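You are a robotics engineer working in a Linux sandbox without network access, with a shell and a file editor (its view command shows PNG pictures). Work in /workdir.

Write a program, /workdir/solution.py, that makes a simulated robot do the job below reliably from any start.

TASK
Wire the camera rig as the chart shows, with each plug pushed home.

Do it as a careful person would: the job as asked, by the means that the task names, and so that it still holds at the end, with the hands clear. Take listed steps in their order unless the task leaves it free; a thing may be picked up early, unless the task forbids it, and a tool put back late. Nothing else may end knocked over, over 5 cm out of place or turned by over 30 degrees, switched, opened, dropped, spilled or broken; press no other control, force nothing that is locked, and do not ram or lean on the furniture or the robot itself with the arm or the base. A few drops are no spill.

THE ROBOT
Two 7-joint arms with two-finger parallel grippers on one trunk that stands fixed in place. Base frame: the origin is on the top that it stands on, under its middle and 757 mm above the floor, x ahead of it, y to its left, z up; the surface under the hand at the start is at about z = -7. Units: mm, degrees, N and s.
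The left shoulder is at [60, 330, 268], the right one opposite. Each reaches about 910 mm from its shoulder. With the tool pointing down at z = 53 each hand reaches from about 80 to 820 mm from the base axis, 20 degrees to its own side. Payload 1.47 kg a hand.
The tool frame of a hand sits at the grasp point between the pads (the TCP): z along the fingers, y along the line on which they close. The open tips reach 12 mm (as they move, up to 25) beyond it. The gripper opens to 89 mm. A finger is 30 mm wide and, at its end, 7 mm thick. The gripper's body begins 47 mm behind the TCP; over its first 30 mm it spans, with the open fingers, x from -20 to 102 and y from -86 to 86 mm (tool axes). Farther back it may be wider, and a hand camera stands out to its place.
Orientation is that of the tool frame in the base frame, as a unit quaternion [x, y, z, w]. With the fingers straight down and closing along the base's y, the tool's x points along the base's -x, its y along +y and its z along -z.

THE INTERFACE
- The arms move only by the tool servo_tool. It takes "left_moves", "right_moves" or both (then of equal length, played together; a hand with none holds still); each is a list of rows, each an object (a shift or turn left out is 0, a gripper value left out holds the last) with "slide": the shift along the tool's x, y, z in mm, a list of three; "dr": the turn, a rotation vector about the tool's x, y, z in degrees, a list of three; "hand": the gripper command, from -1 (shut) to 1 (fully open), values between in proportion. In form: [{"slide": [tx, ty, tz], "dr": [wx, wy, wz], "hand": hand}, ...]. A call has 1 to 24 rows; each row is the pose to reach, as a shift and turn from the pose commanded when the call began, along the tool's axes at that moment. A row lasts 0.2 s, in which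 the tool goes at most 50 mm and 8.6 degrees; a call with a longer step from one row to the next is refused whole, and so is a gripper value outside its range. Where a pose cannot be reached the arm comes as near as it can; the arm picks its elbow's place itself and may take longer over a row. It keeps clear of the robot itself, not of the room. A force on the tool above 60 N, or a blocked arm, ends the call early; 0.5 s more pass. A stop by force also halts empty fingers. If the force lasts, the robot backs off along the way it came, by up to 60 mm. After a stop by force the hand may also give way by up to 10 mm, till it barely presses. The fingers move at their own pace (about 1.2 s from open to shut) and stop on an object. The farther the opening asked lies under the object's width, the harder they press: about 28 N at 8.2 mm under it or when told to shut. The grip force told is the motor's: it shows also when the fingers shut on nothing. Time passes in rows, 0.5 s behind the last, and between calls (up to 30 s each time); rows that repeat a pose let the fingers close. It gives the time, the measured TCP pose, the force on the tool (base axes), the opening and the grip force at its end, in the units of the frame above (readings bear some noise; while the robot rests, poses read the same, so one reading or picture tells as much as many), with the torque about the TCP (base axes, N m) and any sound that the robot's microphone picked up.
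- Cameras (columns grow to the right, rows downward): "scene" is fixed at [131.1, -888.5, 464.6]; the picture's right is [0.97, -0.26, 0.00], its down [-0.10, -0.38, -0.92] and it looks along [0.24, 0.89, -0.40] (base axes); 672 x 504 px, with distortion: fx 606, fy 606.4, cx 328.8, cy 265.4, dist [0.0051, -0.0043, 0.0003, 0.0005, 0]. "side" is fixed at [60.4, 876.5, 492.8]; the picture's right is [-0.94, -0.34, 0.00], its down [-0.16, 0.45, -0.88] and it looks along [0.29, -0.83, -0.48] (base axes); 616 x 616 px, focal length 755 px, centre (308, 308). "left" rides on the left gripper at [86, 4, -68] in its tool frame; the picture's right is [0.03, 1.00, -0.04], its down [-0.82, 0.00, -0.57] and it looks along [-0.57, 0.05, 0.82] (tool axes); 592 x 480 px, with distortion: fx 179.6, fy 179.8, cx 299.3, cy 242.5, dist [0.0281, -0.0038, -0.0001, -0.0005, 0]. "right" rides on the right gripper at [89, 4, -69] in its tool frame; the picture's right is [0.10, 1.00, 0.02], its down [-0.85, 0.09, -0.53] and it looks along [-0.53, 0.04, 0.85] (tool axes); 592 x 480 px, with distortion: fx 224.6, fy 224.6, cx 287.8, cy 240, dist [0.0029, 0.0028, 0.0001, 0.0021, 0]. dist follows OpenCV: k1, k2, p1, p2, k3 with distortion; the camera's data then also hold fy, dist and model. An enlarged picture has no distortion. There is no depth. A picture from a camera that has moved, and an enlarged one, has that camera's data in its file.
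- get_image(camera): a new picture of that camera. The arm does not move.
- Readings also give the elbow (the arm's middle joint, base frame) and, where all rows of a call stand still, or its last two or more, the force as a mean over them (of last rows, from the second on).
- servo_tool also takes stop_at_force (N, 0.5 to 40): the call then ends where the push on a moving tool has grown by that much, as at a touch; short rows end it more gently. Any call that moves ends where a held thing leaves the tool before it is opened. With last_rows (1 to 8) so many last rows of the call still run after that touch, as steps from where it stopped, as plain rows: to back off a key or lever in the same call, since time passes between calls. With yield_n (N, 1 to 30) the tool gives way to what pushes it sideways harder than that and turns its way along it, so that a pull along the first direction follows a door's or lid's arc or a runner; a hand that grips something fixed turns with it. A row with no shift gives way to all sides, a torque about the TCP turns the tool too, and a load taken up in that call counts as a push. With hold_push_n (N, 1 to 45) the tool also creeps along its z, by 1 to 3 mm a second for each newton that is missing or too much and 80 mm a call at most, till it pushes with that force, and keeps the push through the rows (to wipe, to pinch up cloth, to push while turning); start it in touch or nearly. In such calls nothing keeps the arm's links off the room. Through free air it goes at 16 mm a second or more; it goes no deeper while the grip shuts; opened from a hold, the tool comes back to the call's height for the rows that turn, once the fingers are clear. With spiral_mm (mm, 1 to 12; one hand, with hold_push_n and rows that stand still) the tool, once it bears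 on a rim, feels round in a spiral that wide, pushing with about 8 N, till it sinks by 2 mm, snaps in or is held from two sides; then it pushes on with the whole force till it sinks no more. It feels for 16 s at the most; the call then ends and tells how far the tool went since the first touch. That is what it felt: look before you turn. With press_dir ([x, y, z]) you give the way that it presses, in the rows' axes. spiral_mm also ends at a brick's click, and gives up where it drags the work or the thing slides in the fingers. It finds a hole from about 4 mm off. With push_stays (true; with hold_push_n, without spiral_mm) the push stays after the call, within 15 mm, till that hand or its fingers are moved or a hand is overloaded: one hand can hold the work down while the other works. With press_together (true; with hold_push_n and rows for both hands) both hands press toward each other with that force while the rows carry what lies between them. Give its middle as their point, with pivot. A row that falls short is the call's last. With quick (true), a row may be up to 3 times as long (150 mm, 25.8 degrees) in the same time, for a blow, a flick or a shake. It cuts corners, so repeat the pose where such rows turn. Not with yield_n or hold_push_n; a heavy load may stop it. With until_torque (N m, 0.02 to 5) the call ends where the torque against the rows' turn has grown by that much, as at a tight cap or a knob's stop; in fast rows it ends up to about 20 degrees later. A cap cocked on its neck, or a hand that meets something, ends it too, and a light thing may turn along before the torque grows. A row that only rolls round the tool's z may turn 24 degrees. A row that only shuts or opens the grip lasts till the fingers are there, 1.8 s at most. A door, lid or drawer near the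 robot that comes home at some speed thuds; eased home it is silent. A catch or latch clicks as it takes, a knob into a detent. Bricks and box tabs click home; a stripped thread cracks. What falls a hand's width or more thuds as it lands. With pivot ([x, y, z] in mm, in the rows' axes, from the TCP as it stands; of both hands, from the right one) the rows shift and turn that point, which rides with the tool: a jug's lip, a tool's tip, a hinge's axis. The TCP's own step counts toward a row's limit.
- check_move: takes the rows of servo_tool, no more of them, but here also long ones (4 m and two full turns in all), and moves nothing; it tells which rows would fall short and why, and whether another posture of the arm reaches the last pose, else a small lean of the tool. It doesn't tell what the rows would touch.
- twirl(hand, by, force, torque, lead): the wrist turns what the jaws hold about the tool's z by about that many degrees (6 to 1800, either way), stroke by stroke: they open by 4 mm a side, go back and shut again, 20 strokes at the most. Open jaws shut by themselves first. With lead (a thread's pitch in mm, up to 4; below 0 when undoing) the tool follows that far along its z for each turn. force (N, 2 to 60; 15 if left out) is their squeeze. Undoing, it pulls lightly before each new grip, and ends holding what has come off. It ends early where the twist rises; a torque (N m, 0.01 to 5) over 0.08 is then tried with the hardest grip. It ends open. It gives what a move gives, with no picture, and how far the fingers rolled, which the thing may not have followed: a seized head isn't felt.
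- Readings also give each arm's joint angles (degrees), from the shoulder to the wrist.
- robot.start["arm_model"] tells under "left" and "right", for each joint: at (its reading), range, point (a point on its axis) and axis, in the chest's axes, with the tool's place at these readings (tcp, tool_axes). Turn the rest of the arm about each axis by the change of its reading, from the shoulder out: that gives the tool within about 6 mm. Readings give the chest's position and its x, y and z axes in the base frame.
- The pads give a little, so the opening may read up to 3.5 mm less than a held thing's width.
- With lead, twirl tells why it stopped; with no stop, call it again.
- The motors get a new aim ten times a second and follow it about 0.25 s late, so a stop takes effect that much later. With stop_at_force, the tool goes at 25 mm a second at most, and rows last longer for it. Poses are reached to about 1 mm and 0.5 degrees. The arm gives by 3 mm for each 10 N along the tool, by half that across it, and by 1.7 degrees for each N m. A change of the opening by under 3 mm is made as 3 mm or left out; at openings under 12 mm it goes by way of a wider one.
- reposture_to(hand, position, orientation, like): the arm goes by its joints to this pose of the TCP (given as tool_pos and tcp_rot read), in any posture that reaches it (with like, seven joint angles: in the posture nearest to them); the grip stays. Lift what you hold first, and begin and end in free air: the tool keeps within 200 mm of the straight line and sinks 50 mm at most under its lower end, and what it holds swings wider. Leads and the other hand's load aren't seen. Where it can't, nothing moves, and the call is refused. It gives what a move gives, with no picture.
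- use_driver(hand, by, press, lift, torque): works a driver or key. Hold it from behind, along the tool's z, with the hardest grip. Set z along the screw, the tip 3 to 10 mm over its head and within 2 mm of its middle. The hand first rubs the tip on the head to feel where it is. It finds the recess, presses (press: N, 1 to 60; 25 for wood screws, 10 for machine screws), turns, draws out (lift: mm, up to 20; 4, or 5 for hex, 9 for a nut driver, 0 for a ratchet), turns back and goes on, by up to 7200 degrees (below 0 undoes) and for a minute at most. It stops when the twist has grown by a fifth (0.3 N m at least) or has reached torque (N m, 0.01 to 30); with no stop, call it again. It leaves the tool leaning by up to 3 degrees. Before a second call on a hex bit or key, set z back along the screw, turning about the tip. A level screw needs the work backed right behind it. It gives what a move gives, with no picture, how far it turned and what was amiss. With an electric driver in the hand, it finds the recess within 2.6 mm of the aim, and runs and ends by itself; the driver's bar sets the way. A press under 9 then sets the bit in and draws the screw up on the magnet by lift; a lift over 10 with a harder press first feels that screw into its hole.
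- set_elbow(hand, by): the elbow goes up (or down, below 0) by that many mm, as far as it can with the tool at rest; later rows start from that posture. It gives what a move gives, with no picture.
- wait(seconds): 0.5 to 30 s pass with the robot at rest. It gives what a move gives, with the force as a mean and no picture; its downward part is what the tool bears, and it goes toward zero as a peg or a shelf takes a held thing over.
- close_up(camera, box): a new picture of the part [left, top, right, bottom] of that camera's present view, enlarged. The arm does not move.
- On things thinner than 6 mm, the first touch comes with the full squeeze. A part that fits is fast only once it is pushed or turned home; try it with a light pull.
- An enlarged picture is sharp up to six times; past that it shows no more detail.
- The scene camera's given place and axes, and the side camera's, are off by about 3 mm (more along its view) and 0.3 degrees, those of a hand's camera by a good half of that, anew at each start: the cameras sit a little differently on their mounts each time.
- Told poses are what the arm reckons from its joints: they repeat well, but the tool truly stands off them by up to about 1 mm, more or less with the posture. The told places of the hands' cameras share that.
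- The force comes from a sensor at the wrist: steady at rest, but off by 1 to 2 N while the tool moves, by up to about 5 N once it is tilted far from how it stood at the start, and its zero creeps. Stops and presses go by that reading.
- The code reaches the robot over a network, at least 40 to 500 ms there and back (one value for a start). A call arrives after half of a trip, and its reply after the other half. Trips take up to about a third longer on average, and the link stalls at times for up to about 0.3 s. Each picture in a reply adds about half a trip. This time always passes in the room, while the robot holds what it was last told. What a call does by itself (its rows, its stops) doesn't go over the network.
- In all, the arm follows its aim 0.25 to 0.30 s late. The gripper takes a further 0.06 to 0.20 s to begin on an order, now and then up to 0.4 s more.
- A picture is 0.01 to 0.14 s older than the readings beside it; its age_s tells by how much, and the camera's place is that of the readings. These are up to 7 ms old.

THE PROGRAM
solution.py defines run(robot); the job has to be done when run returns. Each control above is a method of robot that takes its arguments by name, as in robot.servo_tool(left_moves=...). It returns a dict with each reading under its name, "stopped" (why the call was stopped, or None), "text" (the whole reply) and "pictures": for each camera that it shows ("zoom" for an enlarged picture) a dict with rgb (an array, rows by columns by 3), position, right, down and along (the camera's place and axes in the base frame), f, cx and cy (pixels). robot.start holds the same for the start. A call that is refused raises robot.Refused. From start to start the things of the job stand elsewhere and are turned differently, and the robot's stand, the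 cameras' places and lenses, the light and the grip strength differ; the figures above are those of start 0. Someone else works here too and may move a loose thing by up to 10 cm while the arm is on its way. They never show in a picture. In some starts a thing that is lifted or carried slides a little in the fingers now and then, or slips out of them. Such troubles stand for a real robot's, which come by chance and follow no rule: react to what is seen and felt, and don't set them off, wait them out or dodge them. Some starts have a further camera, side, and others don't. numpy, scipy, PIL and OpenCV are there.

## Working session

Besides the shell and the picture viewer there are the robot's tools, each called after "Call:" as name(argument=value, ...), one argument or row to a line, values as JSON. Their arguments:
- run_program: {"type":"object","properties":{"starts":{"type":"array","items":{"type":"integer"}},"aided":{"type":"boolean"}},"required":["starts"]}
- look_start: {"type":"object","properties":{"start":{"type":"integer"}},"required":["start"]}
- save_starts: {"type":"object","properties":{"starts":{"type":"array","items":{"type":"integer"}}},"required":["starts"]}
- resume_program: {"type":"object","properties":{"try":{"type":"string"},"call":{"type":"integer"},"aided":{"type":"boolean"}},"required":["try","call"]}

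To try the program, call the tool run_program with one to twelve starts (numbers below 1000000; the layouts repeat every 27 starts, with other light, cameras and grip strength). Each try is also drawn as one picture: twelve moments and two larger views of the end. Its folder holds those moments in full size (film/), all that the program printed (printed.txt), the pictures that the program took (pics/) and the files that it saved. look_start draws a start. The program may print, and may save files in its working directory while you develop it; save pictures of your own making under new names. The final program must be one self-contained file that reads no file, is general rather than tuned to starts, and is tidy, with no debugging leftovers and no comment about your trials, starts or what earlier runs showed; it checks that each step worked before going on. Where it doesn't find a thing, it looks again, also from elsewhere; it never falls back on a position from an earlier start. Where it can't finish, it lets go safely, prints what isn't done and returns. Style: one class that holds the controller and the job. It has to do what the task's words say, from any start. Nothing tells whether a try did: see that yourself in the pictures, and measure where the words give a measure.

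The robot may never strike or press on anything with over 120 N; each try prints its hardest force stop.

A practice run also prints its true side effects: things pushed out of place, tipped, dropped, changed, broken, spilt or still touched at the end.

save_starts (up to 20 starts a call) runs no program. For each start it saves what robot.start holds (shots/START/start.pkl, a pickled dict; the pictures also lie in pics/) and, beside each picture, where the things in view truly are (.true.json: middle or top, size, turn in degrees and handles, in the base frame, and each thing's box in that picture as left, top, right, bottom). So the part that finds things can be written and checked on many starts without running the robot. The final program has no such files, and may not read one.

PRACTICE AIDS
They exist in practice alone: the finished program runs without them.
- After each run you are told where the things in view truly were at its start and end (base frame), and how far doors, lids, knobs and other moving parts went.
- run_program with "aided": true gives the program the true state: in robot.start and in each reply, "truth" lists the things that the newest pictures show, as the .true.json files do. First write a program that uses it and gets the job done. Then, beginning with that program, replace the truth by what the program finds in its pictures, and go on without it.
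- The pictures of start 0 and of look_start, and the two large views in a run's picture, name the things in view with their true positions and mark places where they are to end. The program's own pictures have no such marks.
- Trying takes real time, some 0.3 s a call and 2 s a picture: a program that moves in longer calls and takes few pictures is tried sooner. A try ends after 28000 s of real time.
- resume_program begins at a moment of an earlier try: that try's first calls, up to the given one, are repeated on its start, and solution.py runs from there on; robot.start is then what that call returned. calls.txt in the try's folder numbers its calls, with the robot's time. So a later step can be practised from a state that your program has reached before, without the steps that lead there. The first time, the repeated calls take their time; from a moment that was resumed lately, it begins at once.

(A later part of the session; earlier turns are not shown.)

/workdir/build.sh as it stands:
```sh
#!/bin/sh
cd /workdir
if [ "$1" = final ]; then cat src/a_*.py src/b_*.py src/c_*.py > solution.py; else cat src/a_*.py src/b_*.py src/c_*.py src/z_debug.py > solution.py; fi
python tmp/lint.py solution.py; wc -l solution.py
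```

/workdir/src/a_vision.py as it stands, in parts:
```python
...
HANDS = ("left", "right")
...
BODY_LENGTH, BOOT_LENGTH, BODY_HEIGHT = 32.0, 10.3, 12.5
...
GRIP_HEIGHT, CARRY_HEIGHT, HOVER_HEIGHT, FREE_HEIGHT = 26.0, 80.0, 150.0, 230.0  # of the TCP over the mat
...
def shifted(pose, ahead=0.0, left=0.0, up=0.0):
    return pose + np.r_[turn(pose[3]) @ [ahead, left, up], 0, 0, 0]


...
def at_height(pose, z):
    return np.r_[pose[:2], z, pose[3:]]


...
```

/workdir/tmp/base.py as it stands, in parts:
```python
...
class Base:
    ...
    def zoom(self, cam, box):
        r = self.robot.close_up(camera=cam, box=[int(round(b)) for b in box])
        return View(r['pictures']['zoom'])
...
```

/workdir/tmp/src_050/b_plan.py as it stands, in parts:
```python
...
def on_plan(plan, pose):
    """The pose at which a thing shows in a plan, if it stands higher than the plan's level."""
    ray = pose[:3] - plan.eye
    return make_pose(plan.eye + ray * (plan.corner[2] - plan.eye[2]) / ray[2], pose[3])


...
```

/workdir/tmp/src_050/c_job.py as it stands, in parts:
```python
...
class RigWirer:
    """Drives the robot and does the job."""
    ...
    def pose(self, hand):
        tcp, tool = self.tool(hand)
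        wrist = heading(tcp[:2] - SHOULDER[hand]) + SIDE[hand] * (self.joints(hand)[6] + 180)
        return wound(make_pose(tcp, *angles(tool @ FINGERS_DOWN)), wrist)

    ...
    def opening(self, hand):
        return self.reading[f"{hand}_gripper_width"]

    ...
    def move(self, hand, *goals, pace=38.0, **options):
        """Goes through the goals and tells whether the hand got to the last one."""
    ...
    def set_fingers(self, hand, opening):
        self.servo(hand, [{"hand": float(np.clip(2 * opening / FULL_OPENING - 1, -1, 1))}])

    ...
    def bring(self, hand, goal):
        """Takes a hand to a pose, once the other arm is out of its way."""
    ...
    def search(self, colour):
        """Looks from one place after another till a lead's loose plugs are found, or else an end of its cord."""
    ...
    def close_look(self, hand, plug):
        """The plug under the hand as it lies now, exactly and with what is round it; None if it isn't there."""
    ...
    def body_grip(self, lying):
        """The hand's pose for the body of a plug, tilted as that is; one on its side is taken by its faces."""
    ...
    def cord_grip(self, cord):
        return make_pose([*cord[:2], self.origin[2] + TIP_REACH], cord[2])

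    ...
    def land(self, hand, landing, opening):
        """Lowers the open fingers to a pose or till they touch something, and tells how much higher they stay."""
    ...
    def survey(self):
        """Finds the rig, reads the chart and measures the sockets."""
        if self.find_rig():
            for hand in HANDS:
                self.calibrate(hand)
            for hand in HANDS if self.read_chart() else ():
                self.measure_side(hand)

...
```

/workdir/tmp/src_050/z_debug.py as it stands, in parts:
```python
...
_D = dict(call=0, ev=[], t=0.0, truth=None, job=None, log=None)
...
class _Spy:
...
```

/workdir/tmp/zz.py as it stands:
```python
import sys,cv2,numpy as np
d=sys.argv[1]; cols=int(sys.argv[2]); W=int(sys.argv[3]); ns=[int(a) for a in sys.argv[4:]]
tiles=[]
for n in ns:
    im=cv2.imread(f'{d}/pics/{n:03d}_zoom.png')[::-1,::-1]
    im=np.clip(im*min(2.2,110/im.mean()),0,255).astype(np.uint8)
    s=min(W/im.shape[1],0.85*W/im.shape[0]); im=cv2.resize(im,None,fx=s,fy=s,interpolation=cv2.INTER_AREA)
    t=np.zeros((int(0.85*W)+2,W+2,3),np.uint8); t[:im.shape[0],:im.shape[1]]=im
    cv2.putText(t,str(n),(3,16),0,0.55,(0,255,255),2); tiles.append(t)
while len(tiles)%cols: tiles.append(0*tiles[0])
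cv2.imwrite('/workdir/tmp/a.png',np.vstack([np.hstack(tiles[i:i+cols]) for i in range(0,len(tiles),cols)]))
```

View /workdir/tmp/a.png

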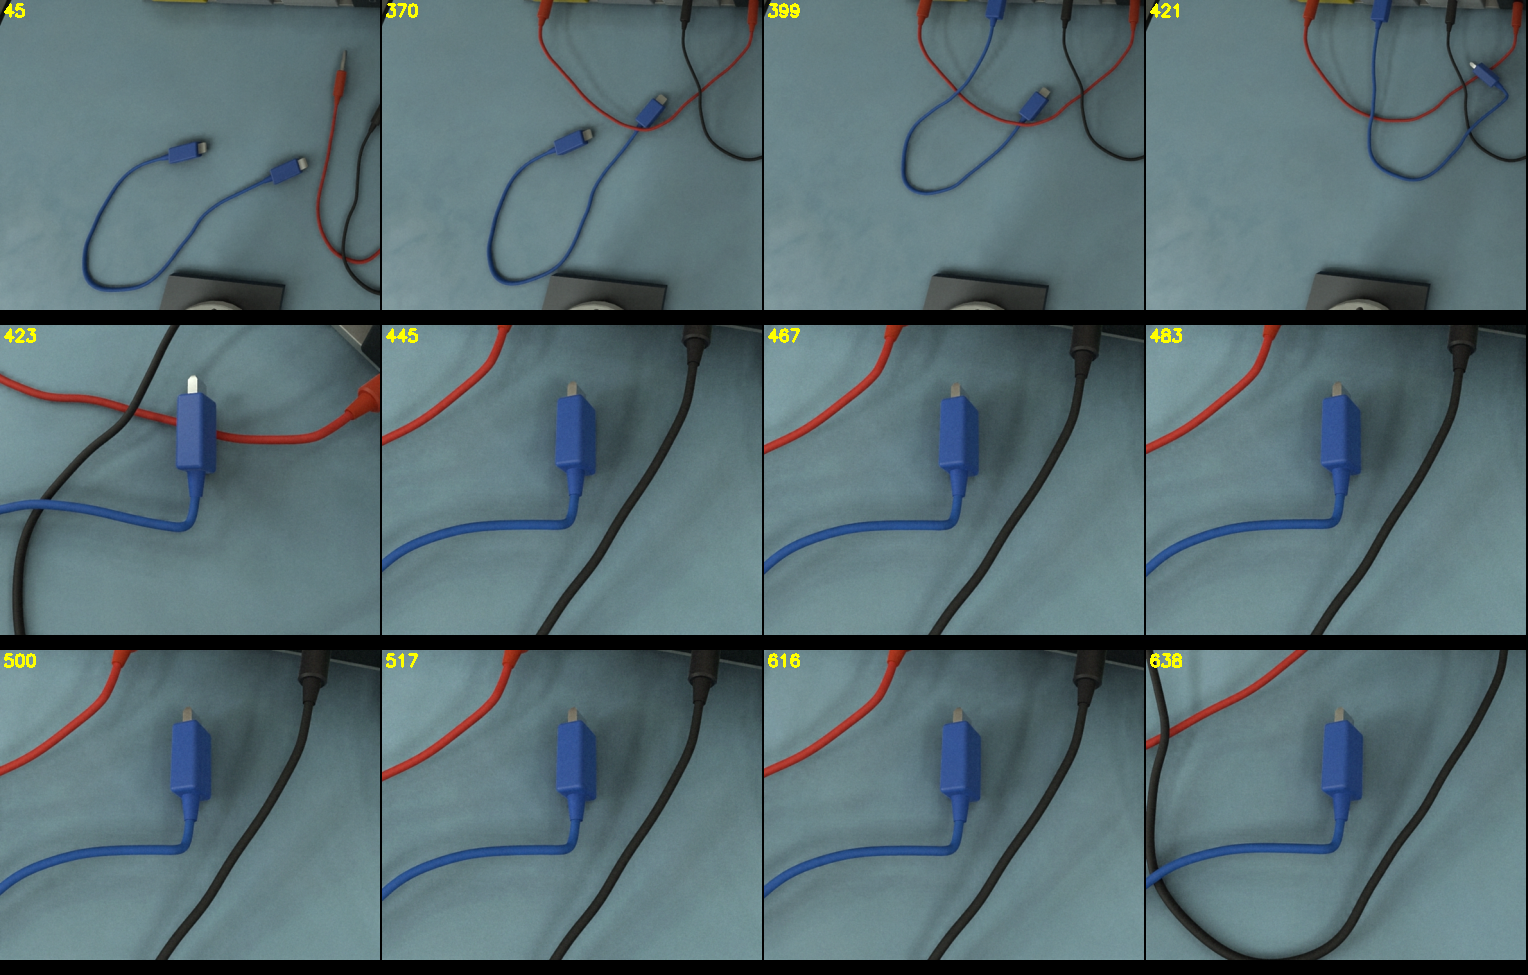

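```bash
cd /workdir && python tmp/zz.py runs/052_start828980 5 300 404 799 820 851 902 925 971 1025 1050 1078 1099 1133 1190 1254 1343 1368 1387 1450 1486 1521; sed -n '370,440p' runs/052_start828980/calls.txt | tr '\n' ';'
```

```text
370 773.2 s servo_tool;371 778.2 s servo_tool;372 779.4 s servo_tool;373 779.4 s close_up;374 779.5 s close_up;375 782.1 s servo_tool;376 782.2 s close_up;377 783.6 s servo_tool;378 783.6 s close_up;379 784.7 s check_move;380 785.9 s servo_tool;381 789.0 s servo_tool;382 790.1 s set_elbow;383 792.7 s servo_tool;384 793.9 s servo_tool;385 795.6 s servo_tool;386 801.4 s servo_tool;387 802.8 s servo_tool;388 804.1 s servo_tool;389 812.6 s servo_tool;390 814.8 s servo_tool;391 815.8 s servo_tool;392 819.7 s reposture_to;393 820.7 s servo_tool;394 820.8 s close_up;395 820.9 s close_up;396 823.3 s servo_tool;397 823.4 s close_up;398 824.6 s servo_tool;399 824.6 s close_up;400 825.7 s check_move;401 826.9 s servo_tool;402 829.1 s servo_tool;403 831.7 s servo_tool;404 832.9 s servo_tool;405 837.8 s servo_tool;406 839.1 s servo_tool;407 840.3 s servo_tool;408 848.9 s servo_tool;409 851.0 s servo_tool;410 854.4 s servo_tool;411 855.4 s servo_tool;412 857.8 s servo_tool;413 858.8 s servo_tool;414 860.7 s servo_tool;415 860.8 s close_up;416 860.9 s close_up;417 863.3 s servo_tool;418 863.4 s close_up;419 864.6 s servo_tool;420 864.6 s close_up;421 865.8 s check_move;422 867.0 s servo_tool;423 869.1 s servo_tool;424 871.7 s servo_tool;425 873.1 s servo_tool;426 878.0 s servo_tool;427 879.4 s servo_tool;428 880.8 s servo_tool;429 889.3 s servo_tool;430 891.5 s servo_tool;431 891.6 s close_up;432 891.7 s close_up;433 894.1 s servo_tool;434 894.1 s close_up;435 895.5 s servo_tool;436 895.6 s close_up;437 896.7 s check_move;438 897.9 s servo_tool;439 899.8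 s servo_tool;440 902.4 s servo_tool;
```

View /workdir/tmp/a.png

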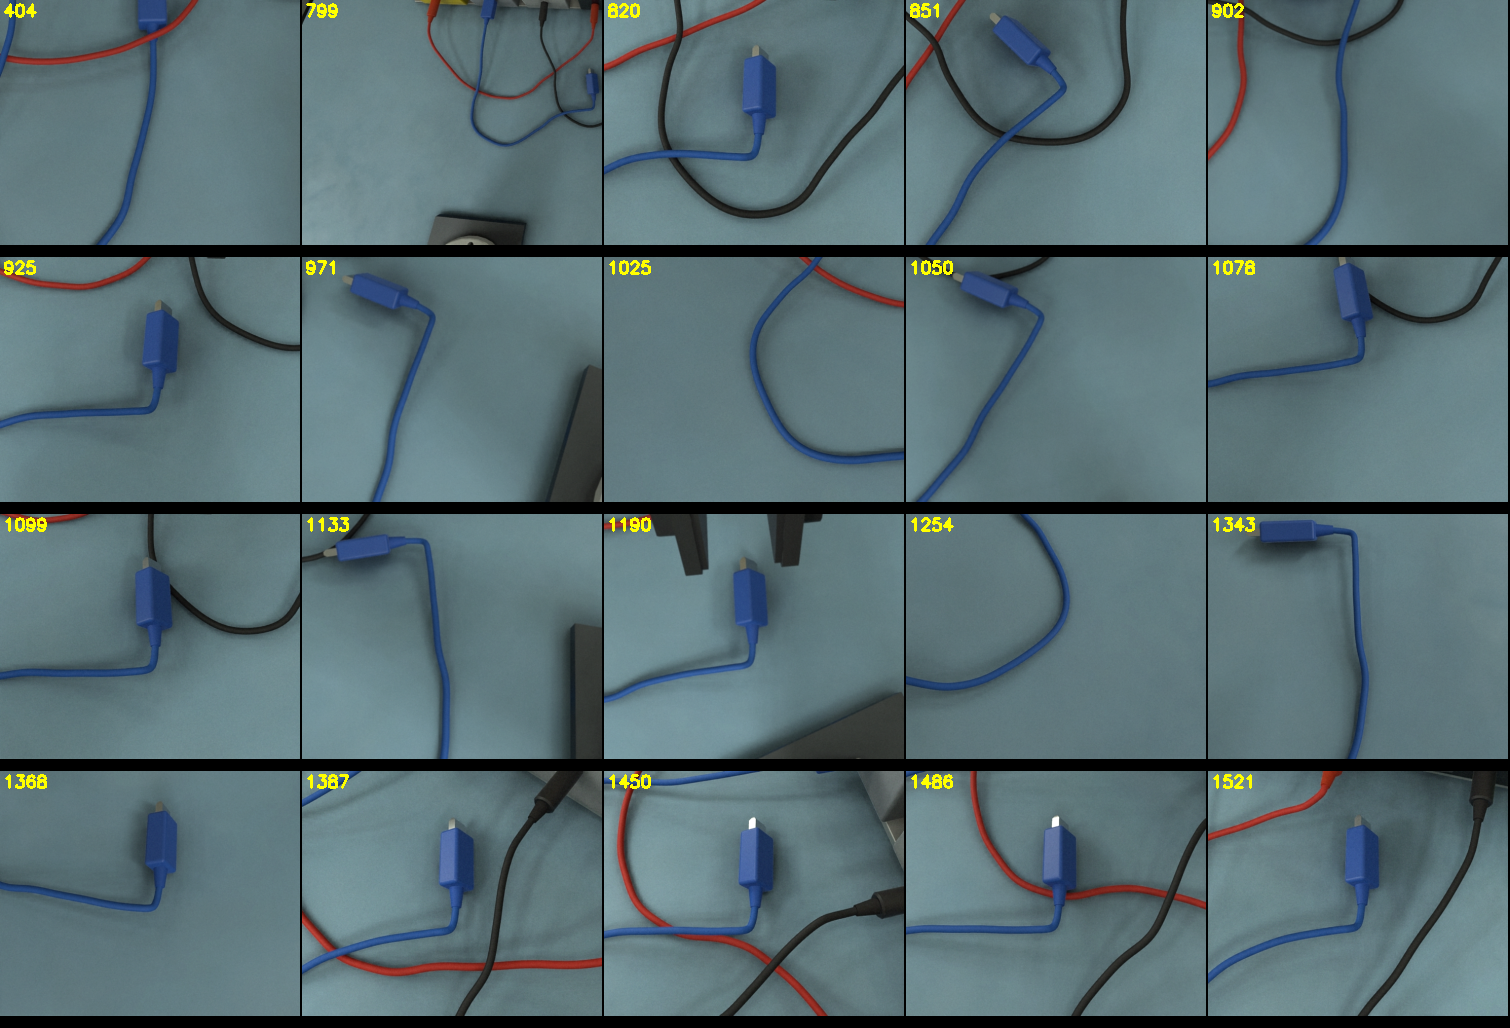

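```bash
cd /workdir && python - <<'E'
import glob
d='runs/052_start828980'
L=[l.split() for l in open(d+'/calls.txt')]
cu=[int(l[0]) for l in L if l[3]=='close_up']
ps=sorted(int(f.split('/')[-1].split('_')[0]) for f in glob.glob(d+'/pics/*zoom.json'))
m=dict(zip(ps,cu)); print(len(cu),len(ps),[(p,m[p]) for p in (398,399,404,420,421,423,425,442,445,447,464,467)])
print(';'.join(' '.join(l) for l in L[m[398]-1:m[423]]))
E
sed -n 1,75p src/a_vision.py; cat tmp/resume_409.py | tail -30; cat tmp/x_push.py | tail -30
```

```text
334 334 [(398, 353), (399, 354), (404, 358), (420, 373), (421, 374), (423, 376), (425, 378), (442, 394), (445, 397), (447, 399), (464, 415), (467, 418)]
353 722.8 s close_up;354 722.9 s close_up;355 728.4 s servo_tool;356 733.3 s servo_tool;357 734.5 s servo_tool;358 734.6 s close_up;359 734.7 s check_move;360 735.9 s servo_tool;361 737.5 s servo_tool;362 739.9 s servo_tool;363 741.3 s servo_tool;364 742.8 s servo_tool;365 754.9 s servo_tool;366 756.8 s set_elbow;367 758.1 s servo_tool;368 759.5 s servo_tool;369 768.2 s servo_tool;370 773.2 s servo_tool;371 778.2 s servo_tool;372 779.4 s servo_tool;373 779.4 s close_up;374 779.5 s close_up;375 782.1 s servo_tool;376 782.2 s close_up
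"""Wires the camera rig: six leads, each from its device to its socket on the controller.

The hand cameras find the rig, its sockets and the loose plugs. Each plug is taken from above,
measured in the fingers, felt into its socket and pushed till it snaps; then it is looked at.
Lengths are in mm, angles in degrees and forces in N. The rig's frame has its origin on the mat
under the middle of the controller's face, x into the rig and y to the left. A pose is
(x, y, z, yaw, pitch, roll); a level hand has its fingers down and its camera behind them, and a
hand's yaw counts the whole turns of its wrist.
"""

from contextlib import suppress
from itertools import combinations, permutations, product
from types import SimpleNamespace as Record

import cv2
import numpy as np
from scipy import ndimage
from scipy.optimize import least_squares
from scipy.spatial.transform import Rotation

# The robot.
HANDS = ("left", "right")
SIDE = {"left": 1, "right": -1}
OTHER = {"left": "right", "right": "left"}
SHOULDER = {"left": np.array([60.0, 330.0]), "right": np.array([60.0, -330.0])}
FINGERS_DOWN = np.diag([-1.0, 1.0, -1.0])
FULL_OPENING = 89.0
TIP_REACH = 25.0
FINGER_WIDTH, FINGER_THICKNESS = 31.0, 7.0
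UP = np.array([0.0, 0.0, 1.0])

# The parts at their nominal size; all of them share one scale, which is measured.
BODY_LENGTH, BOOT_LENGTH, BODY_HEIGHT = 32.0, 10.3, 12.5
CORD, CORD_LENGTH = 4.0, 400.0
JACK = Record(round=True, width=12.6, pin=29.2, hole=(7.1, 7.1))
USB = Record(round=False, width=18.0, pin=9.0, hole=(12.75, 5.25))
BARREL = Record(round=True, width=12.6, pin=9.5, hole=(6.25, 6.25))
NETWORK = Record(round=False, width=18.0, pin=13.0, hole=(12.45, 8.75))
SMALL_JACK = Record(round=True, width=12.6, pin=13.5, hole=(4.25, 4.25))
PLUGS = {"red": JACK, "blue": USB, "black": BARREL, "green": NETWORK, "white": USB, "yellow": SMALL_JACK}
# Against the mat: the hue, how far that may be off, and the strength.
TINTS = {"red": (13, 26, 1.0), "yellow": (72, 18, 1.1), "green": (126, 22, 0.72), "blue": (235, 34, 0.48)}
GREY_HUE = 32.0

# The rig from left to right, which is the chart from top to bottom.
SOCKET_KINDS = (JACK, USB, BARREL, NETWORK, USB, SMALL_JACK)
DEVICE_NAMES = ("STOP BUTTON", "CAMERA A", "POWER", "NETWORK", "CAMERA B", "LOAD CELL")
PORT_NAMES = ("STOP", "USB 1", "DC IN", "LAN", "USB 2", "FORCE")
DEVICE_PLACES = np.array([390.0, 295.0, 200.0, -200.0, -295.0, -390.0])
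PORT_PLACES = np.array([105.0, 63.0, 21.0, -21.0, -63.0, -105.0])
SOCKET_HEIGHT = 33.0

# The way of working.
REACH = (200.0, 690.0)  # from the shoulder, with the fingers straight down
ARM_ROOM, TRUNK_ROOM = 150.0, 125.0  # from the other shoulder, and from the robot's middle
WOUND_UP, ELBOW_OUT = (100, 75, 100), (45, -65, -55)  # angles of an arm's three upper joints
ELBOW_HEIGHT = 520.0  # at which an upper arm leans well off the upright
TWIST = (-35.0, 385.0)  # of the hand, outward from the line from the shoulder
GRIP_BACK = 9.0  # of the fingers' middle behind the body's middle
GRIP_HEIGHT, CARRY_HEIGHT, HOVER_HEIGHT, FREE_HEIGHT = 26.0, 80.0, 150.0, 230.0  # of the TCP over the mat
LEAN = -20.0  # the pitch of a hand that works near the robot's foot
SAG = 0.5  # of a hand that feels its way ahead
NO_PLACE = 2000.0  # the cost of finding no place for a plug
WIDE_OPENING = 38.0  # for letting go on the mat
TOUCH_FORCE, DRAG_FORCE, SNAG_FORCE, PUSH_FORCE = 4.0, 6.0, 10.0, 48.0
CORD_STEP = 5.0  # between the points of a traced cord


# ---------------------------------------------------------------------------------- geometry

def turn(yaw, pitch=0.0, roll=0.0):
    """Axes with x toward the heading yaw, the nose up by pitch and the left side up by roll."""
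    return Rotation.from_euler("ZYX", np.stack([yaw, -pitch, roll], -1), degrees=True).as_matrix()


        return r
    setattr(RigWirer, name, method)
for _n in ('overview',): _wrap(_n, 0, 0)
for _n in ('wire', 'plug_in', 'lay_down', 'press_home'): _wrap(_n, 1, 0)
for _n in ('search', 'close_look', 'look_in_hand', 'gap', 'fetch', 'grip', 'carry', 'insert', 'choose_order', 'free_place', 'read_chart', 'push', 'hidden_plugs', 'check_plugs'): _wrap(_n, 0, 1)

_guarded = RigWirer.guarded
def _g(self, step, *a):
    if step == self.clear_hands: return _guarded(self, step, *a)
    def traced(*a):
        try: return step(*a)
        except Exception: _log('EXC', _tb.format_exc()); raise
    return _guarded(self, traced, *a)
RigWirer.guarded = _g

def run(robot):
    t = _time.time(); c = _time.process_time(); job = _D['job'] = RigWirer(_Spy(robot))
    try: job.run()
    except Exception: print(_tb.format_exc()[-700:]); _log(_tb.format_exc())
    _log('END', _fmt(_rig()), job.mounts, 'real', round(_time.time() - t), 'cpu', round(_time.process_time() - c))
    _pk.dump(_D['ev'], open('ev.pkl', 'wb'))


def run(robot):
    job = _D['job'] = RigWirer(_Spy(robot))
    job.origin, job.yaw, job.scale = np.array([446.2665812699561, -79.9437828412458, -2.738491958120928]), -14.109132340491641, 1.0310591052679037
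    job.sockets = [Record(name=n, colour=c, place=np.array(p), filled=f) for n, c, p, f in [('STOP BUTTON', 'red', [542.8076804050527, 298.32925639792904, 30.78456984690521], True), ('STOP', 'red', [472.8825043833132, 25.68888344534541, 30.787648187203345], True), ('CAMERA A', 'blue', [520.1768670965438, 206.47702497741142, 30.272813555436986], True), ('USB 1', 'blue', [462.44347636758215, -16.340927093916022, 30.58029010397888], True), ('POWER', 'black', [497.1538353047643, 114.1426003313211, 29.79703940935162], True), ('DC IN', 'black', [452.0044483518511, -58.370737633177455, 30.372932020754412], True), ('NETWORK', 'green', [395.8061117803126, -273.70118511055426, 30.624932384401536], True), ('LAN', 'green', [440.98846729396195, -100.9426691258162, 30.17298060417018], True), ('CAMERA B', 'white', [373.2259124627312, -365.8162640128486, 30.100156384231177], True), ('USB 2', 'white', [430.4322393419737, -142.94044169495695, 29.9959257287524], True), ('LOAD CELL', 'yellow', [349.37010487308476, -457.51542379309694, 30.042354336437924], False), ('FORCE', 'yellow', [419.8760113899854, -184.93821426409772, 29.81887085333462], True)]]
    job.lift_clear("right")
    job.overview("right")
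    _pk.dump(_D['ev'], open('ev.pkl', 'wb'))

def run(robot):
    np.set_printoptions(precision=2, suppress=True, linewidth=200)
    j = RigWirer.__new__(RigWirer)
    j.robot = robot; j.snapped = False; j.pops = 0
    j.origin = np.array([482.1, 90.5, -2.4]); j.yaw = -0.41; j.scale = 0.98
    j.reading = robot.wait(seconds=0.5)
    h = 'left'; place = np.array([483., 191.8, 31.7])
    mv = j.move
    def move(*a, **k):
        r = mv(*a, **k); print(j.pose(h), 'F', j.force(h).round(1), 'M', j.torque(h, place), j.snapped); return r
    j.move = move
    print(j.reading['left_moment'], j.force(h))
    rest = j.force(h); line = shifted(j.pose(h), 6)
    j.move(h, shifted(line, 5), pace=1.0, stop_at_force=4)
    print(j.push(h, Record(place=place), line, rest))
```

```bash
cd /workdir && cat > solution.py <<'E'
import numpy as np, cv2
def run(robot):
    r = robot.start
    print(r['text'][:1500])
    r = robot.wait(seconds=0.5)
    ims = [robot.get_image(camera='left')['pictures']['left']['rgb'][::-1, ::-1]]
    s = robot.get_image(camera='side')['pictures']['side']
    d = np.array(r['left_tool_pos']) - [0, 0, 25] - s['position']
    u = s['cx'] + s['f'] * (d @ s['right']) / (d @ s['along']); v = s['cy'] + s['f'] * (d @ s['down']) / (d @ s['along'])
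    ims.append(robot.close_up(camera='left', box=[220, 160, 380, 320])['pictures']['zoom']['rgb'][::-1, ::-1])
    ims.append(robot.close_up(camera='side', box=[int(u - 90), int(v - 90), int(u + 90), int(v + 90)])['pictures']['zoom']['rgb'])
    cv2.imwrite('probe.png', np.hstack([cv2.resize(np.ascontiguousarray(i), (int(420 * i.shape[1] / i.shape[0]), 420)) for i in ims])[..., ::-1])
E
```

```text
(no output)
```

Call:
resume_program(
  try="052_start828980",
  call=364,
)

```text
start 828980: the program ran to its end; ended at 744 s after 5 calls; force stops 0; side effects: rig blue lead is still touched; picture: runs/053_start828980/film.png
truly, at the start (base frame, mm): red lead middle [250.0, 195.0, -6.0]; red plug middle [383.0, 239.0, -2.0], turned -90.0 degrees; red plug middle [382.0, 150.0, -2.0], turned -90.0 degrees; blue lead middle [185.0, 432.0, -6.0]; blue plug middle [269.0, 418.0, -2.0], turned -160.0 degrees; blue plug middle [259.0, 287.0, -2.0], turned -151.0 degrees; black lead middle [222.0, 155.0, -5.0]; black plug middle [340.0, 180.0, -2.0], turned -113.0 degrees; black plug middle [344.0, 111.0, -2.0], turned -78.0 degrees; green lead middle [271.0, -128.0, -6.0]; green plug middle [368.0, -147.0, -2.0], turned -63.0 degrees; green plug middle [410.0, -65.0, -2.0], turned -77.0 degrees; white lead middle [293.0, 44.0, -6.0]; white plug middle [391.0, -29.0, -2.0], turned -101.0 degrees; white plug middle [435.0, 90.0, -2.0], turned -82.0 degrees; yellow lead middle [243.0, -281.0, -6.0]
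truly, at the end (base frame, mm): red lead middle [360.0, 342.0, 12.0]; red plug middle [460.0, 486.0, 25.0], turned -86.0 degrees; red plug middle [479.0, 207.0, 25.0], turned -87.0 degrees; blue lead middle [293.0, 420.0, 3.0]; blue plug middle [456.0, 390.0, 25.0], turned -86.0 degrees; blue plug middle [318.0, 344.0, -2.0], turned -100.0 degrees; black lead middle [353.0, 201.0, 9.0]; black plug middle [463.0, 296.0, 25.0], turned -86.0 degrees; black plug middle [474.0, 118.0, 25.0], turned -86.0 degrees; green lead middle [368.0, -23.0, 6.0]; green plug middle [491.0, -103.0, 25.0], turned -86.0 degrees; green plug middle [479.0, 74.0, 25.0], turned -86.0 degrees; white lead middle [379.0, -89.0, 7.0]; white plug middle [496.0, -198.0, 25.0], turned -87.0 degrees; white plug middle [480.0, 30.0, 25.0], turned -86.0 degrees; yellow lead middle [243.0, -281.0, -6.0]
time: 742.8
left_tool_pos: [265.1, 361.1, 20.4]
left_tcp_rot: [0.276, 0.961, -0.002, 0.0]
left_ft_force: [2.0, 0.0, 0.7]
left_moment: [-0.1, 0.05, 0.01]
left_gripper_width: 2.9
left_gripper_force: 27.7
left_joint angles: [-21.3, -23.2, 21.9, 180.8, 23.0, 22.5, 125.4]
left_elbow: [2.1, 286.0, 556.9]
right_tool_pos: [281.3, -589.4, 281.3]
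right_tcp_rot: [0.497, 0.868, -0.001, 0.0]
right_ft_force: [0.8, -0.1, 0.4]
right_moment: [0.0, 0.11, -0.01]
right_gripper_width: 28.1
right_gripper_force: 0.1
right_joint angles: [-26.7, -28.6, -18.7, 133.6, -9.3, 73.9, -161.0]
right_elbow: [-33.9, -302.0, 549.0]
left joints allow a turn about the tool's z of: [300.0, -10.0]
chest position: [0.1, 0.1, 268.1]
chest axes: [[1.0, 0.0, 0.0], [0.0, 1.0, 0.0], [0.0, 0.0, 1.0]]
```

Call:
resume_program(
  try="052_start828980",
  call=365,
)

```text
start 828980: the program ran to its end; ended at 756 s after 5 calls; force stops 0; side effects: rig blue lead is still touched; picture: runs/054_start828980/film.png
truly, at the start (base frame, mm): red lead middle [250.0, 195.0, -6.0]; red plug middle [383.0, 239.0, -2.0], turned -90.0 degrees; red plug middle [382.0, 150.0, -2.0], turned -90.0 degrees; blue lead middle [185.0, 432.0, -6.0]; blue plug middle [269.0, 418.0, -2.0], turned -160.0 degrees; blue plug middle [259.0, 287.0, -2.0], turned -151.0 degrees; black lead middle [222.0, 155.0, -5.0]; black plug middle [340.0, 180.0, -2.0], turned -113.0 degrees; black plug middle [344.0, 111.0, -2.0], turned -78.0 degrees; green lead middle [271.0, -128.0, -6.0]; green plug middle [368.0, -147.0, -2.0], turned -63.0 degrees; green plug middle [410.0, -65.0, -2.0], turned -77.0 degrees; white lead middle [293.0, 44.0, -6.0]; white plug middle [391.0, -29.0, -2.0], turned -101.0 degrees; white plug middle [435.0, 90.0, -2.0], turned -82.0 degrees; yellow lead middle [243.0, -281.0, -6.0]
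truly, at the end (base frame, mm): red lead middle [367.0, 345.0, 3.0]; red plug middle [460.0, 486.0, 25.0], turned -86.0 degrees; red plug middle [479.0, 207.0, 25.0], turned -87.0 degrees; blue lead middle [325.0, 303.0, 3.0]; blue plug middle [456.0, 390.0, 25.0], turned -86.0 degrees; blue plug middle [398.0, 226.0, 6.0], turned -17.0 degrees; black lead middle [354.0, 200.0, 6.0]; black plug middle [463.0, 296.0, 25.0], turned -86.0 degrees; black plug middle [474.0, 118.0, 25.0], turned -86.0 degrees; green lead middle [368.0, -23.0, 6.0]; green plug middle [491.0, -103.0, 25.0], turned -86.0 degrees; green plug middle [479.0, 74.0, 25.0], turned -86.0 degrees; white lead middle [379.0, -89.0, 7.0]; white plug middle [496.0, -198.0, 25.0], turned -87.0 degrees; white plug middle [480.0, 30.0, 25.0], turned -86.0 degrees; yellow lead middle [243.0, -281.0, -6.0]
time: 754.9
left_tool_pos: [364.1, 199.6, 30.5]
left_tcp_rot: [0.276, 0.961, 0.002, 0.002]
left_ft_force: [0.2, 0.9, 0.3]
left_moment: [-0.15, 0.05, 0.0]
left_gripper_width: 2.9
left_gripper_force: 27.7
left_joint angles: [-26.4, -1.2, 50.2, 157.7, 1.6, 22.9, 170.3]
left_elbow: [103.1, 306.0, 561.9]
right_tool_pos: [281.3, -589.4, 281.3]
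right_tcp_rot: [0.497, 0.868, -0.001, 0.0]
right_ft_force: [1.0, 0.1, 0.2]
right_moment: [-0.02, 0.15, -0.01]
right_gripper_width: 28.1
right_gripper_force: 0.1
right_joint angles: [-26.7, -28.6, -18.7, 133.6, -9.4, 73.9, -161.0]
right_elbow: [-33.9, -302.0, 549.0]
left joints allow a turn about the tool's z of: [340.0, 0.0]
chest position: [0.1, 0.1, 268.1]
chest axes: [[1.0, 0.0, 0.0], [0.0, 1.0, 0.0], [0.0, 0.0, 1.0]]
```

Call:
resume_program(
  try="052_start828980",
  call=369,
)

```text
start 828980: the program ran to its end; ended at 770 s after 5 calls; force stops 0; side effects: none; picture: runs/055_start828980/film.png
truly, at the start (base frame, mm): red lead middle [250.0, 195.0, -6.0]; red plug middle [383.0, 239.0, -2.0], turned -90.0 degrees; red plug middle [382.0, 150.0, -2.0], turned -90.0 degrees; blue lead middle [185.0, 432.0, -6.0]; blue plug middle [269.0, 418.0, -2.0], turned -160.0 degrees; blue plug middle [259.0, 287.0, -2.0], turned -151.0 degrees; black lead middle [222.0, 155.0, -5.0]; black plug middle [340.0, 180.0, -2.0], turned -113.0 degrees; black plug middle [344.0, 111.0, -2.0], turned -78.0 degrees; green lead middle [271.0, -128.0, -6.0]; green plug middle [368.0, -147.0, -2.0], turned -63.0 degrees; green plug middle [410.0, -65.0, -2.0], turned -77.0 degrees; white lead middle [293.0, 44.0, -6.0]; white plug middle [391.0, -29.0, -2.0], turned -101.0 degrees; white plug middle [435.0, 90.0, -2.0], turned -82.0 degrees; yellow lead middle [243.0, -281.0, -6.0]
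truly, at the end (base frame, mm): red lead middle [364.0, 345.0, 3.0]; red plug middle [460.0, 486.0, 25.0], turned -86.0 degrees; red plug middle [479.0, 207.0, 25.0], turned -87.0 degrees; blue lead middle [317.0, 318.0, 3.0]; blue plug middle [456.0, 390.0, 25.0], turned -86.0 degrees; blue plug middle [386.0, 237.0, 7.0], turned -6.0 degrees; black lead middle [354.0, 200.0, 6.0]; black plug middle [463.0, 296.0, 25.0], turned -86.0 degrees; black plug middle [474.0, 118.0, 25.0], turned -86.0 degrees; green lead middle [368.0, -23.0, 6.0]; green plug middle [491.0, -103.0, 25.0], turned -86.0 degrees; green plug middle [479.0, 74.0, 25.0], turned -86.0 degrees; white lead middle [379.0, -89.0, 7.0]; white plug middle [496.0, -198.0, 25.0], turned -87.0 degrees; white plug middle [480.0, 30.0, 25.0], turned -86.0 degrees; yellow lead middle [243.0, -281.0, -6.0]
time: 768.2
left_tool_pos: [364.8, 200.1, 223.4]
left_tcp_rot: [0.276, 0.961, 0.003, 0.003]
left_ft_force: [0.8, 1.1, 0.1]
left_moment: [-0.15, 0.11, 0.0]
left_gripper_width: 37.7
left_gripper_force: 0.1
left_joint angles: [-38.8, -46.5, 50.8, 141.2, 35.3, 75.1, 139.3]
left_elbow: [-61.9, 179.0, 493.9]
right_tool_pos: [281.3, -589.4, 281.3]
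right_tcp_rot: [0.497, 0.868, -0.001, 0.0]
right_ft_force: [1.0, 0.0, 0.3]
right_moment: [-0.01, 0.14, 0.0]
right_gripper_width: 28.1
right_gripper_force: 0.1
right_joint angles: [-26.7, -28.6, -18.7, 133.6, -9.4, 73.9, -161.0]
right_elbow: [-33.9, -302.0, 549.0]
left joints allow a turn about the tool's z of: [350.0, -50.0]
chest position: [0.1, 0.1, 268.1]
chest axes: [[1.0, 0.0, 0.0], [0.0, 1.0, 0.0], [0.0, 0.0, 1.0]]
```

```bash
cd /workdir && cp solution.py tmp/probe.py && cp tmp/final_050.py solution.py && python - <<'E'
import glob,cv2,numpy as np
fs=sorted(glob.glob('runs/05[3-5]*/probe.png')); print(fs)
cv2.imwrite('tmp/a.png',np.clip(np.vstack([cv2.imread(f) for f in fs])*1.4,0,255).astype(np.uint8))
E
```

```text
['runs/053_start828980/probe.png', 'runs/054_start828980/probe.png', 'runs/055_start828980/probe.png']
```

View /workdir/tmp/a.png

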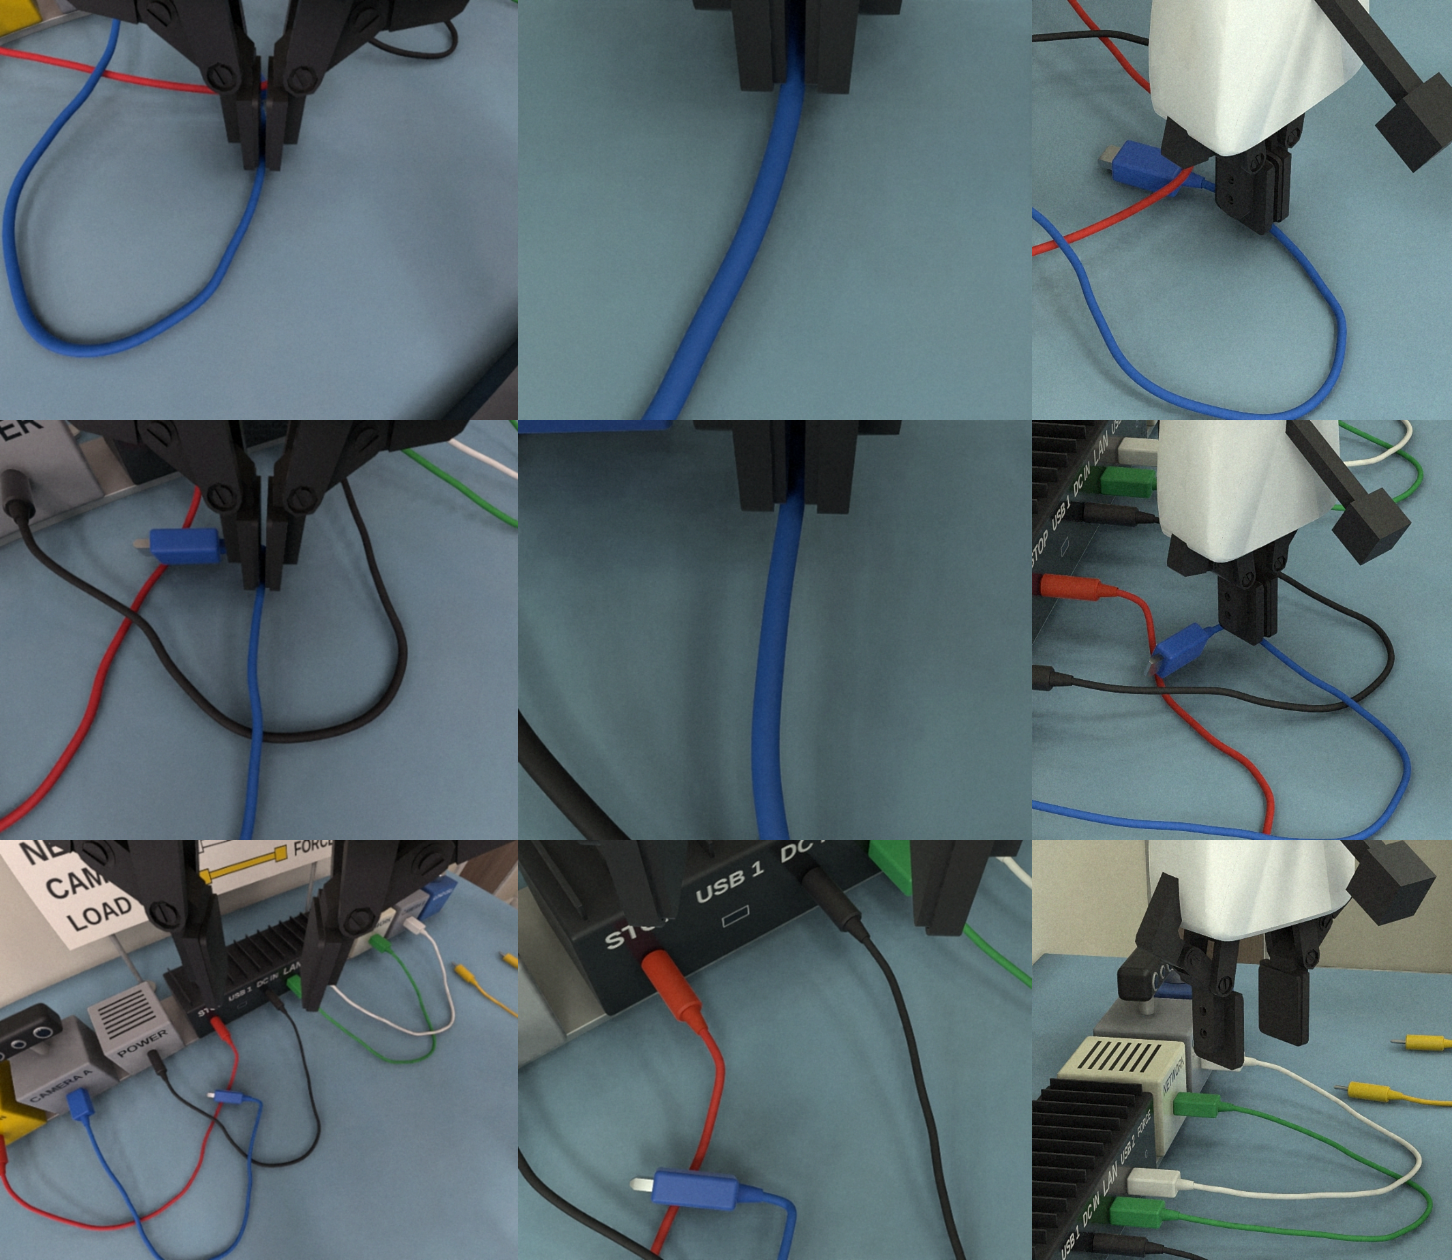

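```bash
cd /workdir && ./build.sh >/dev/null && cat >> solution.py <<'E'

def run(robot):
    job = _D['job'] = RigWirer(_Spy(robot))
    job.survey()
    with open('state.txt', 'w') as f:
        f.write(repr(dict(origin=job.origin.tolist(), yaw=float(job.yaw), scale=float(job.scale), colours=tuple(job.colours),
            mounts={h: m.tolist() for h, m in job.mounts.items()}, sockets=[(s.name, s.colour, s.place.tolist()) for s in job.sockets])))
E
```

```text
(no output)
```

Call:
resume_program(
  try="052_start828980",
  call=0,
)

```text
refused: call: 1 to 1526 in that try
```

```bash
cd /workdir && cp tmp/final_050.py solution.py; cat runs/056*/state.txt; sed -n 75,140p src/a_vision.py
```

```text
def angles(axes):
    return Rotation.from_matrix(axes).as_euler("ZYX", degrees=True) * [1, -1, 1]


def make_pose(place, yaw, pitch=0.0, roll=0.0):
    return np.r_[place, yaw, pitch, roll].astype(float)


def shifted(pose, ahead=0.0, left=0.0, up=0.0):
    return pose + np.r_[turn(pose[3]) @ [ahead, left, up], 0, 0, 0]


def rocked(pose, pivot, pitch):
    """The pose with its nose turned up by pitch, round a point."""
    arm = (pose[:3] - pivot) @ turn(*pose[3:])
    tilt = pose[3:] + [0, pitch, 0]
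    return make_pose(pivot + turn(*tilt) @ arm, *tilt)


def at_height(pose, z):
    return np.r_[pose[:2], z, pose[3:]]


def flat(pose):
    """A pose as seen from above: (x, y, heading)."""
    return pose[[0, 1, 3]]


def distance(one, other):
    """The distance between two points or poses, as seen from above."""
    return float(np.linalg.norm(one[:2] - other[:2]))


def heading(vector):
    return float(np.degrees(np.arctan2(vector[1], vector[0])))


def wrap(angle, middle=0.0):
    return (angle - middle + 180.0) % 360.0 - 180.0 + middle


def ramp(value, zero, one):
    return np.clip((value - zero) / (one - zero), 0.0, 1.0)


def lattice(*axes):
    """Every combination of the values given for each axis, as rows."""
    return np.stack(np.meshgrid(*axes, indexing="ij"), -1).reshape(-1, len(axes)).astype(float)


def span(reach, step):
    return np.arange(-reach, reach + step / 2, step)


def intersect(rays):
    """The point nearest to rays that are given as (origin, point on the ray)."""
    matrix, vector = np.zeros((3, 3)), np.zeros(3)
    for origin, point in rays:
        way = (point - origin) / np.linalg.norm(point - origin)
        across = np.eye(3) - np.outer(way, way)
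        matrix += across
        vector += across @ origin
    return np.linalg.solve(matrix, vector)

cat: 'runs/056*/state.txt': No such file or directory
```

```bash
cd /workdir && cat > tmp/x_state.py <<'E'

def run(robot):
    spy = _Spy(robot)
    spy.start = dict(robot.wait(seconds=0.5))
    spy.start['pictures'] = {h: robot.get_image(camera=h)['pictures'][h] for h in HANDS}
    job = _D['job'] = RigWirer(spy)
    job.survey()
    with open('state.txt', 'w') as f:
        f.write(repr(dict(origin=job.origin.tolist(), yaw=float(job.yaw), scale=float(job.scale), colours=tuple(job.colours),
            mounts={h: m.tolist() for h, m in job.mounts.items()}, sockets=[(s.name, s.colour, s.place.tolist()) for s in job.sockets])))
E
./build.sh >/dev/null && cat tmp/x_state.py >> solution.py
```

```text
(no output)
```

Call:
resume_program(
  try="052_start828980",
  call=1,
)

```text
start 828980: the program ran to its end; ended at 50 s after 33 calls; force stops 0; side effects: none; picture: runs/056_start828980/film.png
truly, at the start (base frame, mm): red lead middle [250.0, 195.0, -6.0]; red plug middle [383.0, 239.0, -2.0], turned -90.0 degrees; red plug middle [382.0, 150.0, -2.0], turned -90.0 degrees; blue lead middle [185.0, 432.0, -6.0]; blue plug middle [269.0, 418.0, -2.0], turned -160.0 degrees; blue plug middle [259.0, 287.0, -2.0], turned -151.0 degrees; black lead middle [222.0, 155.0, -5.0]; black plug middle [340.0, 180.0, -2.0], turned -113.0 degrees; black plug middle [344.0, 111.0, -2.0], turned -78.0 degrees; green lead middle [271.0, -128.0, -6.0]; green plug middle [368.0, -147.0, -2.0], turned -63.0 degrees; green plug middle [410.0, -65.0, -2.0], turned -77.0 degrees; white lead middle [293.0, 44.0, -6.0]; white plug middle [391.0,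 -29.0, -2.0], turned -101.0 degrees; white plug middle [435.0, 90.0, -2.0], turned -82.0 degrees; yellow lead middle [243.0, -281.0, -6.0]
truly, at the end (base frame, mm): red lead middle [250.0, 195.0, -6.0]; red plug middle [383.0, 239.0, -2.0], turned -90.0 degrees; red plug middle [382.0, 150.0, -2.0], turned -90.0 degrees; blue lead middle [185.0, 432.0, -6.0]; blue plug middle [269.0, 418.0, -2.0], turned -160.0 degrees; blue plug middle [259.0, 287.0, -2.0], turned -151.0 degrees; black lead middle [222.0, 155.0, -5.0]; black plug middle [340.0, 180.0, -2.0], turned -113.0 degrees; black plug middle [344.0, 111.0, -2.0], turned -78.0 degrees; green lead middle [271.0, -128.0, -6.0]; green plug middle [368.0, -147.0, -2.0], turned -63.0 degrees; green plug middle [410.0, -65.0, -2.0], turned -77.0 degrees; white lead middle [293.0, 44.0, -6.0]; white plug middle [391.0, -29.0, -2.0], turned -101.0 degrees; white plug middle [435.0, 90.0, -2.0], turned -82.0 degrees; yellow lead middle [243.0, -281.0, -6.0]
```

```bash
cd /workdir && cp tmp/final_050.py solution.py; cat runs/056*/state.txt
```

```text
{'origin': [494.4591211741026, 97.27696827586988, -6.891037618173517], 'yaw': 3.894397846472856, 'scale': 1.045442001509213, 'colours': ('red', 'blue', 'black', 'green', 'white', 'yellow'), 'mounts': {'left': [-2.5033131890717764, -0.962627540451733, 0.42393209785726094, -0.11473686354603903, 0.15501443761936823, -0.05727990717253558], 'right': [2.8603673834351535, -0.8900944762860759, -1.7117372904322876, 0.11199079497902603, 0.24175464381014508, -0.09477908712118609]}, 'sockets': [('STOP BUTTON', 'red', [468.23137140514893, 487.0019562918775, 24.990883436410503]), ('STOP', 'red', [487.74199608744567, 208.86326439186834, 23.67022346346413]), ('CAMERA A', 'blue',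 [474.6448131585201, 391.9794208266966, 24.78824764172176]), ('USB 1', 'blue', [490.9178033870757, 164.5248304116209, 23.48683727270126]), ('POWER', 'black', [481.0605531084956, 296.97462445726, 24.79677185710161]), ('DC IN', 'black', [494.0936106867057, 120.18639643137347, 23.303451081938388]), ('NETWORK', 'green', [508.86268082563976, -102.82274109558377, 25.906914435889394]), ('LAN', 'green', [495.95020638847575, 75.37338064738175, 26.11262458861855]), ('CAMERA B', 'white', [515.5745025647703, -197.7773806821722, 25.88135234869287]), ('USB 2', 'white', [498.932376817222, 31.5662053904055, 26.11994900220269]), ('LOAD CELL', 'yellow', [522.0181054156775, -292.9766525879211, 25.900858983416928]), ('FORCE', 'yellow', [501.9145472459683, -12.240969866570751, 26.12727341578683])]}
```

```bash
cd /workdir && (echo; echo "_S = $(cat runs/056*/state.txt)"; cat <<'E'
def _job(robot, loose):
    spy = _Spy(robot)
    spy.start = dict(robot.wait(seconds=0.5))
    spy.start['pictures'] = {h: robot.get_image(camera=h)['pictures'][h] for h in HANDS}
    j = _D['job'] = RigWirer(spy); j.dazzled = []
    j.origin, j.yaw, j.scale, j.colours = np.array(_S['origin']), _S['yaw'], _S['scale'], _S['colours']
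    j.mounts = {h: np.array(m) for h, m in _S['mounts'].items()}
    j.sockets = [Record(name=n, colour=c, place=np.array(p), filled=n not in loose) for n, c, p in _S['sockets']]
    return j
_T = []
def _snap(robot, j, hand='left'):
    a = robot.close_up(camera=hand, box=[150, 110, 450, 410])['pictures']['zoom']['rgb'][::-1, ::-1]
    if 'side' not in _D: _D['side'] = robot.get_image(camera='side')['pictures']['side']
    s = _D['side']; p = j.pose(hand)[:3]; p[2] = p[2] - 25 if p[2] < 120 else 0; d = p - s['position']
    u = s['cx'] + s['f'] * (d @ s['right']) / (d @ s['along']); v = s['cy'] + s['f'] * (d @ s['down']) / (d @ s['along'])
    b = robot.close_up(camera='side', box=[int(u - 80), int(v - 80), int(u + 80), int(v + 80)])['pictures']['zoom']['rgb']
    _T.append(np.vstack([cv2.resize(np.ascontiguousarray(i), (280, 280), interpolation=cv2.INTER_AREA) for i in (a, b)]))
    cv2.imwrite('probe.png', np.clip(np.hstack(_T)[..., ::-1] * 1.4, 0, 255).astype(np.uint8))
E
) > tmp/x_head.py
cat > tmp/x_k1.py <<'E'
def run(robot):
    j = _job(robot, ('USB 1', 'LOAD CELL', 'FORCE')); h = 'left'
    plug = j.search('blue')[0]
    print(plug.pose, plug.score, plug.cord[:9].tolist().__repr__()[:0], plug.cord[:9].round(0).tolist())
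    j.bring(h, at_height(j.body_grip(plug.pose), j.origin[2] + HOVER_HEIGHT))
    e = j.close_look(h, plug)
    print(e.pose, e.cord[:9].round(0).tolist())
    kink = shifted(on_plan(e.plan, e.pose), -BODY_LENGTH / 2 - 25)
    grip = shifted(j.cord_grip(np.r_[kink[:2], kink[3] - 45]), -3, 6)
    j.bring(h, at_height(grip, j.origin[2] + HOVER_HEIGHT))
    print('raised', j.land(h, grip, 40)); _snap(robot, j)
    j.set_fingers(h, 0); print(j.opening(h)); _snap(robot, j)
    j.set_fingers(h, 40); _snap(robot, j)
    j.move(h, at_height(grip, 110)); _snap(robot, j)
E
./build.sh >/dev/null && cat tmp/x_head.py tmp/x_k1.py >> solution.py
```

```text
(no output)
```

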